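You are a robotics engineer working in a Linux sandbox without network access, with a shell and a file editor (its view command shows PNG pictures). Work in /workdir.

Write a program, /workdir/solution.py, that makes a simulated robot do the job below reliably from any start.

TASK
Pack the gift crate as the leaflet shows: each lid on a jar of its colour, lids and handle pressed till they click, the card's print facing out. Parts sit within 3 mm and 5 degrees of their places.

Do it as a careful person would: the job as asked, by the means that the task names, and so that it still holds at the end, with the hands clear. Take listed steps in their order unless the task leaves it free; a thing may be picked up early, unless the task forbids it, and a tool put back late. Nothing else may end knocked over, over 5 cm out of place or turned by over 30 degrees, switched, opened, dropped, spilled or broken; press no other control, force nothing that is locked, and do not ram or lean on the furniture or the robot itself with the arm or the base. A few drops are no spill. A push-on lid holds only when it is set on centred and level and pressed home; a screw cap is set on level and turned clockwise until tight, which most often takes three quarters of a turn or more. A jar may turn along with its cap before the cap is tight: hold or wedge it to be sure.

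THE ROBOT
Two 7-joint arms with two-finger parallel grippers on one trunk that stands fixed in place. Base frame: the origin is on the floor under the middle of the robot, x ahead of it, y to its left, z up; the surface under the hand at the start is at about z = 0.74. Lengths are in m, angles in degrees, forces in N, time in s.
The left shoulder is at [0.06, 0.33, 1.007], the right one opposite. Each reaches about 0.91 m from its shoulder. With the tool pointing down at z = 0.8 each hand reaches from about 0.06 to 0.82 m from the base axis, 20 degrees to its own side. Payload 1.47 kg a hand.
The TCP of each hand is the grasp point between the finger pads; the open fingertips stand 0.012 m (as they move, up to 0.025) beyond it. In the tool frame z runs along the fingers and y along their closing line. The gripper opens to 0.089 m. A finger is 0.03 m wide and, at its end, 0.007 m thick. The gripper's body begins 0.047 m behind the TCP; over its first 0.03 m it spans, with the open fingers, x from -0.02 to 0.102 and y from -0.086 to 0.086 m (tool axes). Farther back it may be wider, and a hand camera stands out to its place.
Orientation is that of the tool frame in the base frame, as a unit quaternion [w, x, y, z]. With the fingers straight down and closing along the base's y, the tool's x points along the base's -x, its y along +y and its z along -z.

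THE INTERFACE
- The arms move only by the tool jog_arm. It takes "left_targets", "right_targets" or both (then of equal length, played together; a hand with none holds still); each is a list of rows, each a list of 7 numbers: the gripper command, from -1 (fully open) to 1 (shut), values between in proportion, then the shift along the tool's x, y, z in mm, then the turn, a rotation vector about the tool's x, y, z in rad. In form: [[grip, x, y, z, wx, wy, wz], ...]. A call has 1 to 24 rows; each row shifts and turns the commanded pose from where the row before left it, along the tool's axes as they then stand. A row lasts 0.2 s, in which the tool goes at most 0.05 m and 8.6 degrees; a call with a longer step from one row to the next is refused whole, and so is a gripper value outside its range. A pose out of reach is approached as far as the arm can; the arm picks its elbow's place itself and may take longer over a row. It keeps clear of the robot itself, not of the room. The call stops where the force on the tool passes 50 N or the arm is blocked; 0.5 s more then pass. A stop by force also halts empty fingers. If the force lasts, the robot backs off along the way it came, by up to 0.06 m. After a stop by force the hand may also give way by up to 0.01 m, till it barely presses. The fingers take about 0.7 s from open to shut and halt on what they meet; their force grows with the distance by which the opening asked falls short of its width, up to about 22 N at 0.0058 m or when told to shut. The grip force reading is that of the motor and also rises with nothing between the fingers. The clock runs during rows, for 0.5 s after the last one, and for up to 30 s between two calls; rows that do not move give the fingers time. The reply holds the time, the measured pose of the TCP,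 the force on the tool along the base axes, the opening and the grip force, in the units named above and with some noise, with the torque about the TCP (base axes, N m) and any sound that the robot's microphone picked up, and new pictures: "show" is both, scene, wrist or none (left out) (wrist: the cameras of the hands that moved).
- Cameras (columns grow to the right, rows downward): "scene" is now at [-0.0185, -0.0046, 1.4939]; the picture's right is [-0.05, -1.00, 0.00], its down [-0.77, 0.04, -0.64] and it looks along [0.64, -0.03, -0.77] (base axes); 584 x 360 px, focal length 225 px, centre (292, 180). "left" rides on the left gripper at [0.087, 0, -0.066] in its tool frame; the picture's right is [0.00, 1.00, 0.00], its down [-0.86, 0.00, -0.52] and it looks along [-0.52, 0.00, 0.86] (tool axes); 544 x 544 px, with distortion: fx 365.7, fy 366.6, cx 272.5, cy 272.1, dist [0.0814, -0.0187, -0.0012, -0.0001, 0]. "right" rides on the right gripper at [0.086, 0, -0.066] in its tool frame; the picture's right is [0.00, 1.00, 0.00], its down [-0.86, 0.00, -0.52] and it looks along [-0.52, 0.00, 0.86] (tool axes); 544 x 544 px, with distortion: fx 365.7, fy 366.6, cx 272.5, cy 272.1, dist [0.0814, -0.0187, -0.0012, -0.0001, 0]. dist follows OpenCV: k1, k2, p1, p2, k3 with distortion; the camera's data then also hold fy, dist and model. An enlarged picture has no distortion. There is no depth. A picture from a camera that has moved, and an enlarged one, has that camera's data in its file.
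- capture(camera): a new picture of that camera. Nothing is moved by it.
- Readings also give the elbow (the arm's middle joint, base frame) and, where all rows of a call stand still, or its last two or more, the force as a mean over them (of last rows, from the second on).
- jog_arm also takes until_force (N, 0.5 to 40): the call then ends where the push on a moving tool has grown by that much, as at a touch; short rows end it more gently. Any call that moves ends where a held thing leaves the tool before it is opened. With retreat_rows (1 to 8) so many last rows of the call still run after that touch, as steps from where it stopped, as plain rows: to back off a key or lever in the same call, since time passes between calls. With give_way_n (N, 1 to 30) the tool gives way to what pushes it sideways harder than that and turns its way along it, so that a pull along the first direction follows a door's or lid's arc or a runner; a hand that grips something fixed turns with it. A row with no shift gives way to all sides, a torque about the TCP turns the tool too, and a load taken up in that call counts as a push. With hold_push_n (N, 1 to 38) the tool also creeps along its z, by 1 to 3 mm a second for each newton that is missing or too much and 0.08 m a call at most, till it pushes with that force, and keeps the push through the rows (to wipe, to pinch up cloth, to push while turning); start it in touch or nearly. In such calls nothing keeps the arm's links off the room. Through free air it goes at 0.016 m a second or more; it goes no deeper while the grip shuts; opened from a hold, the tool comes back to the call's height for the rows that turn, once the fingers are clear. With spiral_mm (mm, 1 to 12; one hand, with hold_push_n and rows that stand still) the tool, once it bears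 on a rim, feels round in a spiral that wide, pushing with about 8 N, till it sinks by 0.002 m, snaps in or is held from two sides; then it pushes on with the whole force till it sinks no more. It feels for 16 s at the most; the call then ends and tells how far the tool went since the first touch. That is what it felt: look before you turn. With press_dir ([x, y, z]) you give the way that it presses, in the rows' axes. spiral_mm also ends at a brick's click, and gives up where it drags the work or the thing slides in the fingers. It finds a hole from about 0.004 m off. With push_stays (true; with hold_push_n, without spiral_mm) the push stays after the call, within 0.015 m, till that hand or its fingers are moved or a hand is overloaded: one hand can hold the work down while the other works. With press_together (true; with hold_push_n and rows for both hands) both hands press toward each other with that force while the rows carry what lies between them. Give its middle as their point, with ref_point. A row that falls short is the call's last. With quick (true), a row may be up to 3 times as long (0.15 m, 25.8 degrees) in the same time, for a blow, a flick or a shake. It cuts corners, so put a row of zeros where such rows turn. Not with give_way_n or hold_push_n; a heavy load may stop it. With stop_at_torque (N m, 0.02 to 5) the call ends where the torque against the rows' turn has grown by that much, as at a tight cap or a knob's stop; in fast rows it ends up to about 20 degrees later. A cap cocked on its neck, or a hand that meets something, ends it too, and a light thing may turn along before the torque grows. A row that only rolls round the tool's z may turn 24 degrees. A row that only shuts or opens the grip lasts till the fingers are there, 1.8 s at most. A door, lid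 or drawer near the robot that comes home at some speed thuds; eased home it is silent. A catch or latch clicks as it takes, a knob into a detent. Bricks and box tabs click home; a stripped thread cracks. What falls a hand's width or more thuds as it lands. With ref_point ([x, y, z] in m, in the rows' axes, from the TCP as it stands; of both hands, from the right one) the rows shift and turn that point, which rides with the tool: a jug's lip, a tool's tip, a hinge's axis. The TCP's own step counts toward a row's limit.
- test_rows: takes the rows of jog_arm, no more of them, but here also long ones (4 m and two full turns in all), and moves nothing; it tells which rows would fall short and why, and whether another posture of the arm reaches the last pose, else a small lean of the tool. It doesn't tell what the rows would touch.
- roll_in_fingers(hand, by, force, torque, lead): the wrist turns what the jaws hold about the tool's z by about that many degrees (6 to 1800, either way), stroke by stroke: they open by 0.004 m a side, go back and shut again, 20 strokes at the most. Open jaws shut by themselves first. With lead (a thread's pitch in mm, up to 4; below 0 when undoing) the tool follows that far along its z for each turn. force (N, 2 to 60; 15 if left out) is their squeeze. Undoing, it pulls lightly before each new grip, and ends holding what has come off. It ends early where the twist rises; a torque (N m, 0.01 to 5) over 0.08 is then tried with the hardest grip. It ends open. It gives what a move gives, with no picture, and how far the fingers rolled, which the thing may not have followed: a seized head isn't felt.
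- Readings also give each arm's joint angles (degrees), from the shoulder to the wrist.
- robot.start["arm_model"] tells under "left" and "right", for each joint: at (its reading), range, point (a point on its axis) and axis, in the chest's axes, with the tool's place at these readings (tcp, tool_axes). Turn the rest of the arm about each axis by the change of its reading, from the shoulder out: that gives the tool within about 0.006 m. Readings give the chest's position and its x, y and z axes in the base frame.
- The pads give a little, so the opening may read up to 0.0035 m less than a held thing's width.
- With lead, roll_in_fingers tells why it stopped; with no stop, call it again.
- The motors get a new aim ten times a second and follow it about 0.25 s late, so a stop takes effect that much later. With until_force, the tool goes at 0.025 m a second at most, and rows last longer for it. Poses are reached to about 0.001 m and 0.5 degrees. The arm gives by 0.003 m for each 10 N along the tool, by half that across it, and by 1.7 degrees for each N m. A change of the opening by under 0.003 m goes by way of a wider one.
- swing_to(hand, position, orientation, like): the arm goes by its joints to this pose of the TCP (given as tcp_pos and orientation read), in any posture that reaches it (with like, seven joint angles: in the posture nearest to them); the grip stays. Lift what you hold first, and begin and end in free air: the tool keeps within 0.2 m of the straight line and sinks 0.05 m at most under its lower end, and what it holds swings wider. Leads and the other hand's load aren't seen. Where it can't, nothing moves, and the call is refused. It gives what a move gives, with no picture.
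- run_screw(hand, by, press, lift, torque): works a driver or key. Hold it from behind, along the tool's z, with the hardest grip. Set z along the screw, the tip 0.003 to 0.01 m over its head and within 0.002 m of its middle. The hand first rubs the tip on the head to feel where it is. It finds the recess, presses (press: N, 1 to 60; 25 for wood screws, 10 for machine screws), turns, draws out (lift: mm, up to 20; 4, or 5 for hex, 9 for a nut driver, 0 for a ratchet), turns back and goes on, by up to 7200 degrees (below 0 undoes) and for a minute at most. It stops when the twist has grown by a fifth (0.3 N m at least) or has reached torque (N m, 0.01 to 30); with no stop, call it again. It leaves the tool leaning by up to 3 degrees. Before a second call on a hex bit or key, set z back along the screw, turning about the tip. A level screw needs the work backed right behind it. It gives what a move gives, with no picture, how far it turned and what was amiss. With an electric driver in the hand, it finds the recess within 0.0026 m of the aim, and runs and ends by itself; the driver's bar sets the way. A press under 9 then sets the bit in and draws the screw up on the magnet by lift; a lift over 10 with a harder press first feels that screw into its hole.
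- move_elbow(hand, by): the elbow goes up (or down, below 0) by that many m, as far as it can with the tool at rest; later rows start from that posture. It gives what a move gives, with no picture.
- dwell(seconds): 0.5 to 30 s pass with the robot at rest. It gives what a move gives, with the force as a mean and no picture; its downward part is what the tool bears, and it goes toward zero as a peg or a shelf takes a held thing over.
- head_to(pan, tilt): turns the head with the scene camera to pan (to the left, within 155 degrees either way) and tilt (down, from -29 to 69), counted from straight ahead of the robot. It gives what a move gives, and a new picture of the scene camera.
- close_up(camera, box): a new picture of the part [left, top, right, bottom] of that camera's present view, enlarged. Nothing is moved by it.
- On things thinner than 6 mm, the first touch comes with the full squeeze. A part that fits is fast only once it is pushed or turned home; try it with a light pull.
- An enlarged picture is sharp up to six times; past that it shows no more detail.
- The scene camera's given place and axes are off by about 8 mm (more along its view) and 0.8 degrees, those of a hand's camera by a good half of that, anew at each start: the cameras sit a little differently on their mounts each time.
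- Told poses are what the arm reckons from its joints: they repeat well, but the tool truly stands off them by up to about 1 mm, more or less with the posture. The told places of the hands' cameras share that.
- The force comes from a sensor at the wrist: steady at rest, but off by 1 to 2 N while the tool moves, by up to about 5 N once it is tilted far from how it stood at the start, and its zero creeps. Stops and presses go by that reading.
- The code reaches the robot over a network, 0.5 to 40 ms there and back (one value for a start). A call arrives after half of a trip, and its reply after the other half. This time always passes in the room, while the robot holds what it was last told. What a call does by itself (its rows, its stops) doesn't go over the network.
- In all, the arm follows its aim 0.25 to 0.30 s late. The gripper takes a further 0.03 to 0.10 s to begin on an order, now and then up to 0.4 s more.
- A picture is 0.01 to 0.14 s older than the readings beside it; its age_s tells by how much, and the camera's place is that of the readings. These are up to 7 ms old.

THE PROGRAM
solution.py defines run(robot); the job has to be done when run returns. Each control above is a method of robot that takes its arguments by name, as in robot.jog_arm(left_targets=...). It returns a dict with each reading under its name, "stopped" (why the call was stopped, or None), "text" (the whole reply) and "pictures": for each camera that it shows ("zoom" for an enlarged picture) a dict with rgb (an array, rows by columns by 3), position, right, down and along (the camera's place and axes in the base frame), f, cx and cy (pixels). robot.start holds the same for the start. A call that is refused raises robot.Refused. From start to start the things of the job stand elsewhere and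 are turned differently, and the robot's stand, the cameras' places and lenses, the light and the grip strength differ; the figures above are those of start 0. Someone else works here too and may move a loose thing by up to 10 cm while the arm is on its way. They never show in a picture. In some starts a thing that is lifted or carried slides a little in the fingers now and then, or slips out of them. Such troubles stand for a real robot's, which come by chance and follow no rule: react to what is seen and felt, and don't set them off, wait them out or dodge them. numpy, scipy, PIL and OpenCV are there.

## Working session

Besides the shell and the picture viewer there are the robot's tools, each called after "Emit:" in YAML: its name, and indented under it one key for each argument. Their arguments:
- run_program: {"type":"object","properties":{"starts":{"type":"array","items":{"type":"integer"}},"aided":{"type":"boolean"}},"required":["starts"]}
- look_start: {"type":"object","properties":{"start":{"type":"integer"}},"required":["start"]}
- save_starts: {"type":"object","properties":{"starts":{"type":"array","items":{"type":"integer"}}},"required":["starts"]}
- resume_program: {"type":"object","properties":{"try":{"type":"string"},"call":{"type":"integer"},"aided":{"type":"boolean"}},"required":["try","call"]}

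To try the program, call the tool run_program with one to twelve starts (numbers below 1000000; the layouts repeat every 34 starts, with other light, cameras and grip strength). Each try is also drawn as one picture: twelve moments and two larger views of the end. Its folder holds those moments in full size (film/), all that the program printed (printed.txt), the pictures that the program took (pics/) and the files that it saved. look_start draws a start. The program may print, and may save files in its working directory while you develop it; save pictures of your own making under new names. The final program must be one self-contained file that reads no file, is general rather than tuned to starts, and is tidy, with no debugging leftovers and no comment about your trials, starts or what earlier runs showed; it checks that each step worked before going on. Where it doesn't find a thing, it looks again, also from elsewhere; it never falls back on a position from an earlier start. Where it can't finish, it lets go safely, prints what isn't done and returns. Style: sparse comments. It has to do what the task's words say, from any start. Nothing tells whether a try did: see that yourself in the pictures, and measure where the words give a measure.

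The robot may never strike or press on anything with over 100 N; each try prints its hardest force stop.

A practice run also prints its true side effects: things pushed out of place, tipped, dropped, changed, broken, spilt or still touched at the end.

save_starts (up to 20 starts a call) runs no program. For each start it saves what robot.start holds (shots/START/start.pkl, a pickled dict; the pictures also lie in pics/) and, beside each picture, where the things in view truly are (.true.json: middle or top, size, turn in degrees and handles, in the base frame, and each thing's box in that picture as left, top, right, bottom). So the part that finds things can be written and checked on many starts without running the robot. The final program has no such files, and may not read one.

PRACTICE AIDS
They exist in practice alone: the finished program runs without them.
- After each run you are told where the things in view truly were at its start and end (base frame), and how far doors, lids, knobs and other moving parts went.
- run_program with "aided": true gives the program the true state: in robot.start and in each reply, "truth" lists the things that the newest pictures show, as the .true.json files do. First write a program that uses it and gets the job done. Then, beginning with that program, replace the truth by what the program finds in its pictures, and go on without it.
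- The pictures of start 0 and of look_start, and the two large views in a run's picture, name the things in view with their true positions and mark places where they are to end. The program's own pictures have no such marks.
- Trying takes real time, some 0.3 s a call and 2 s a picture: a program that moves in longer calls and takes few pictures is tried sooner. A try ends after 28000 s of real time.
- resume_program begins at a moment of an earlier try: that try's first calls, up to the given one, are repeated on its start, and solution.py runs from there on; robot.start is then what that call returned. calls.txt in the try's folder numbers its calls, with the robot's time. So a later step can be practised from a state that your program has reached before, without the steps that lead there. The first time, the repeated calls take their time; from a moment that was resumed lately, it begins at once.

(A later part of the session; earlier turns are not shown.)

View /workdir/pics/m1.png

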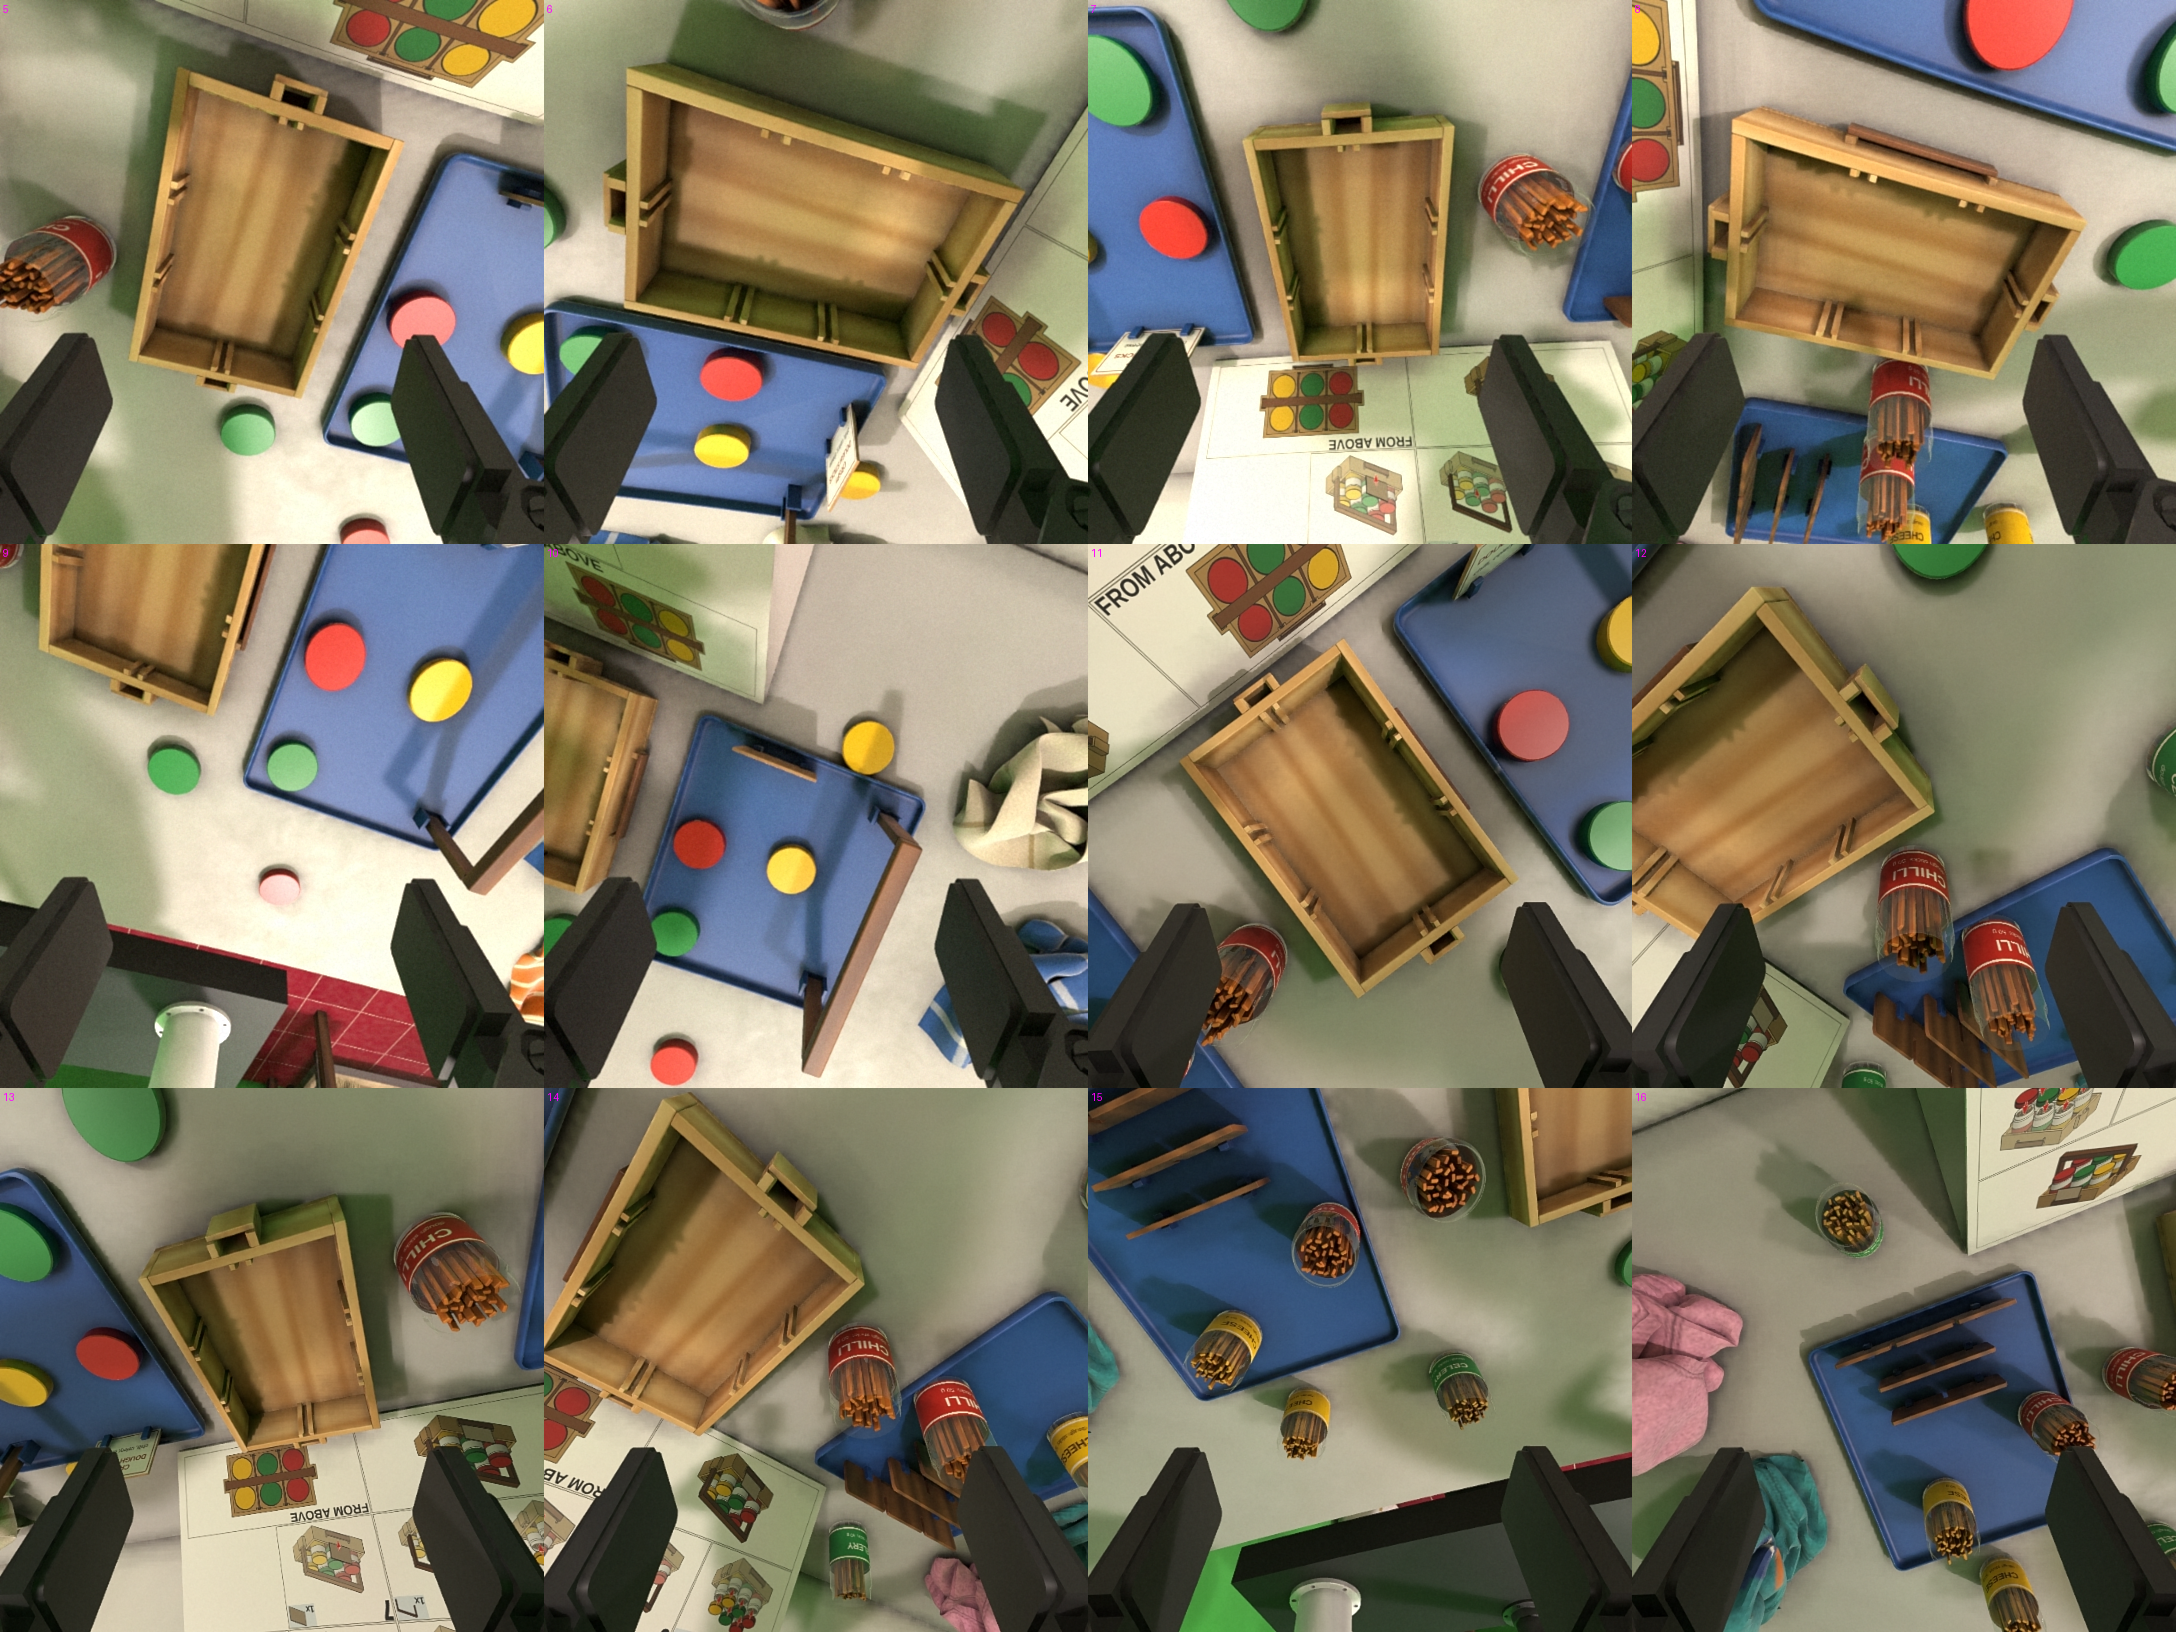

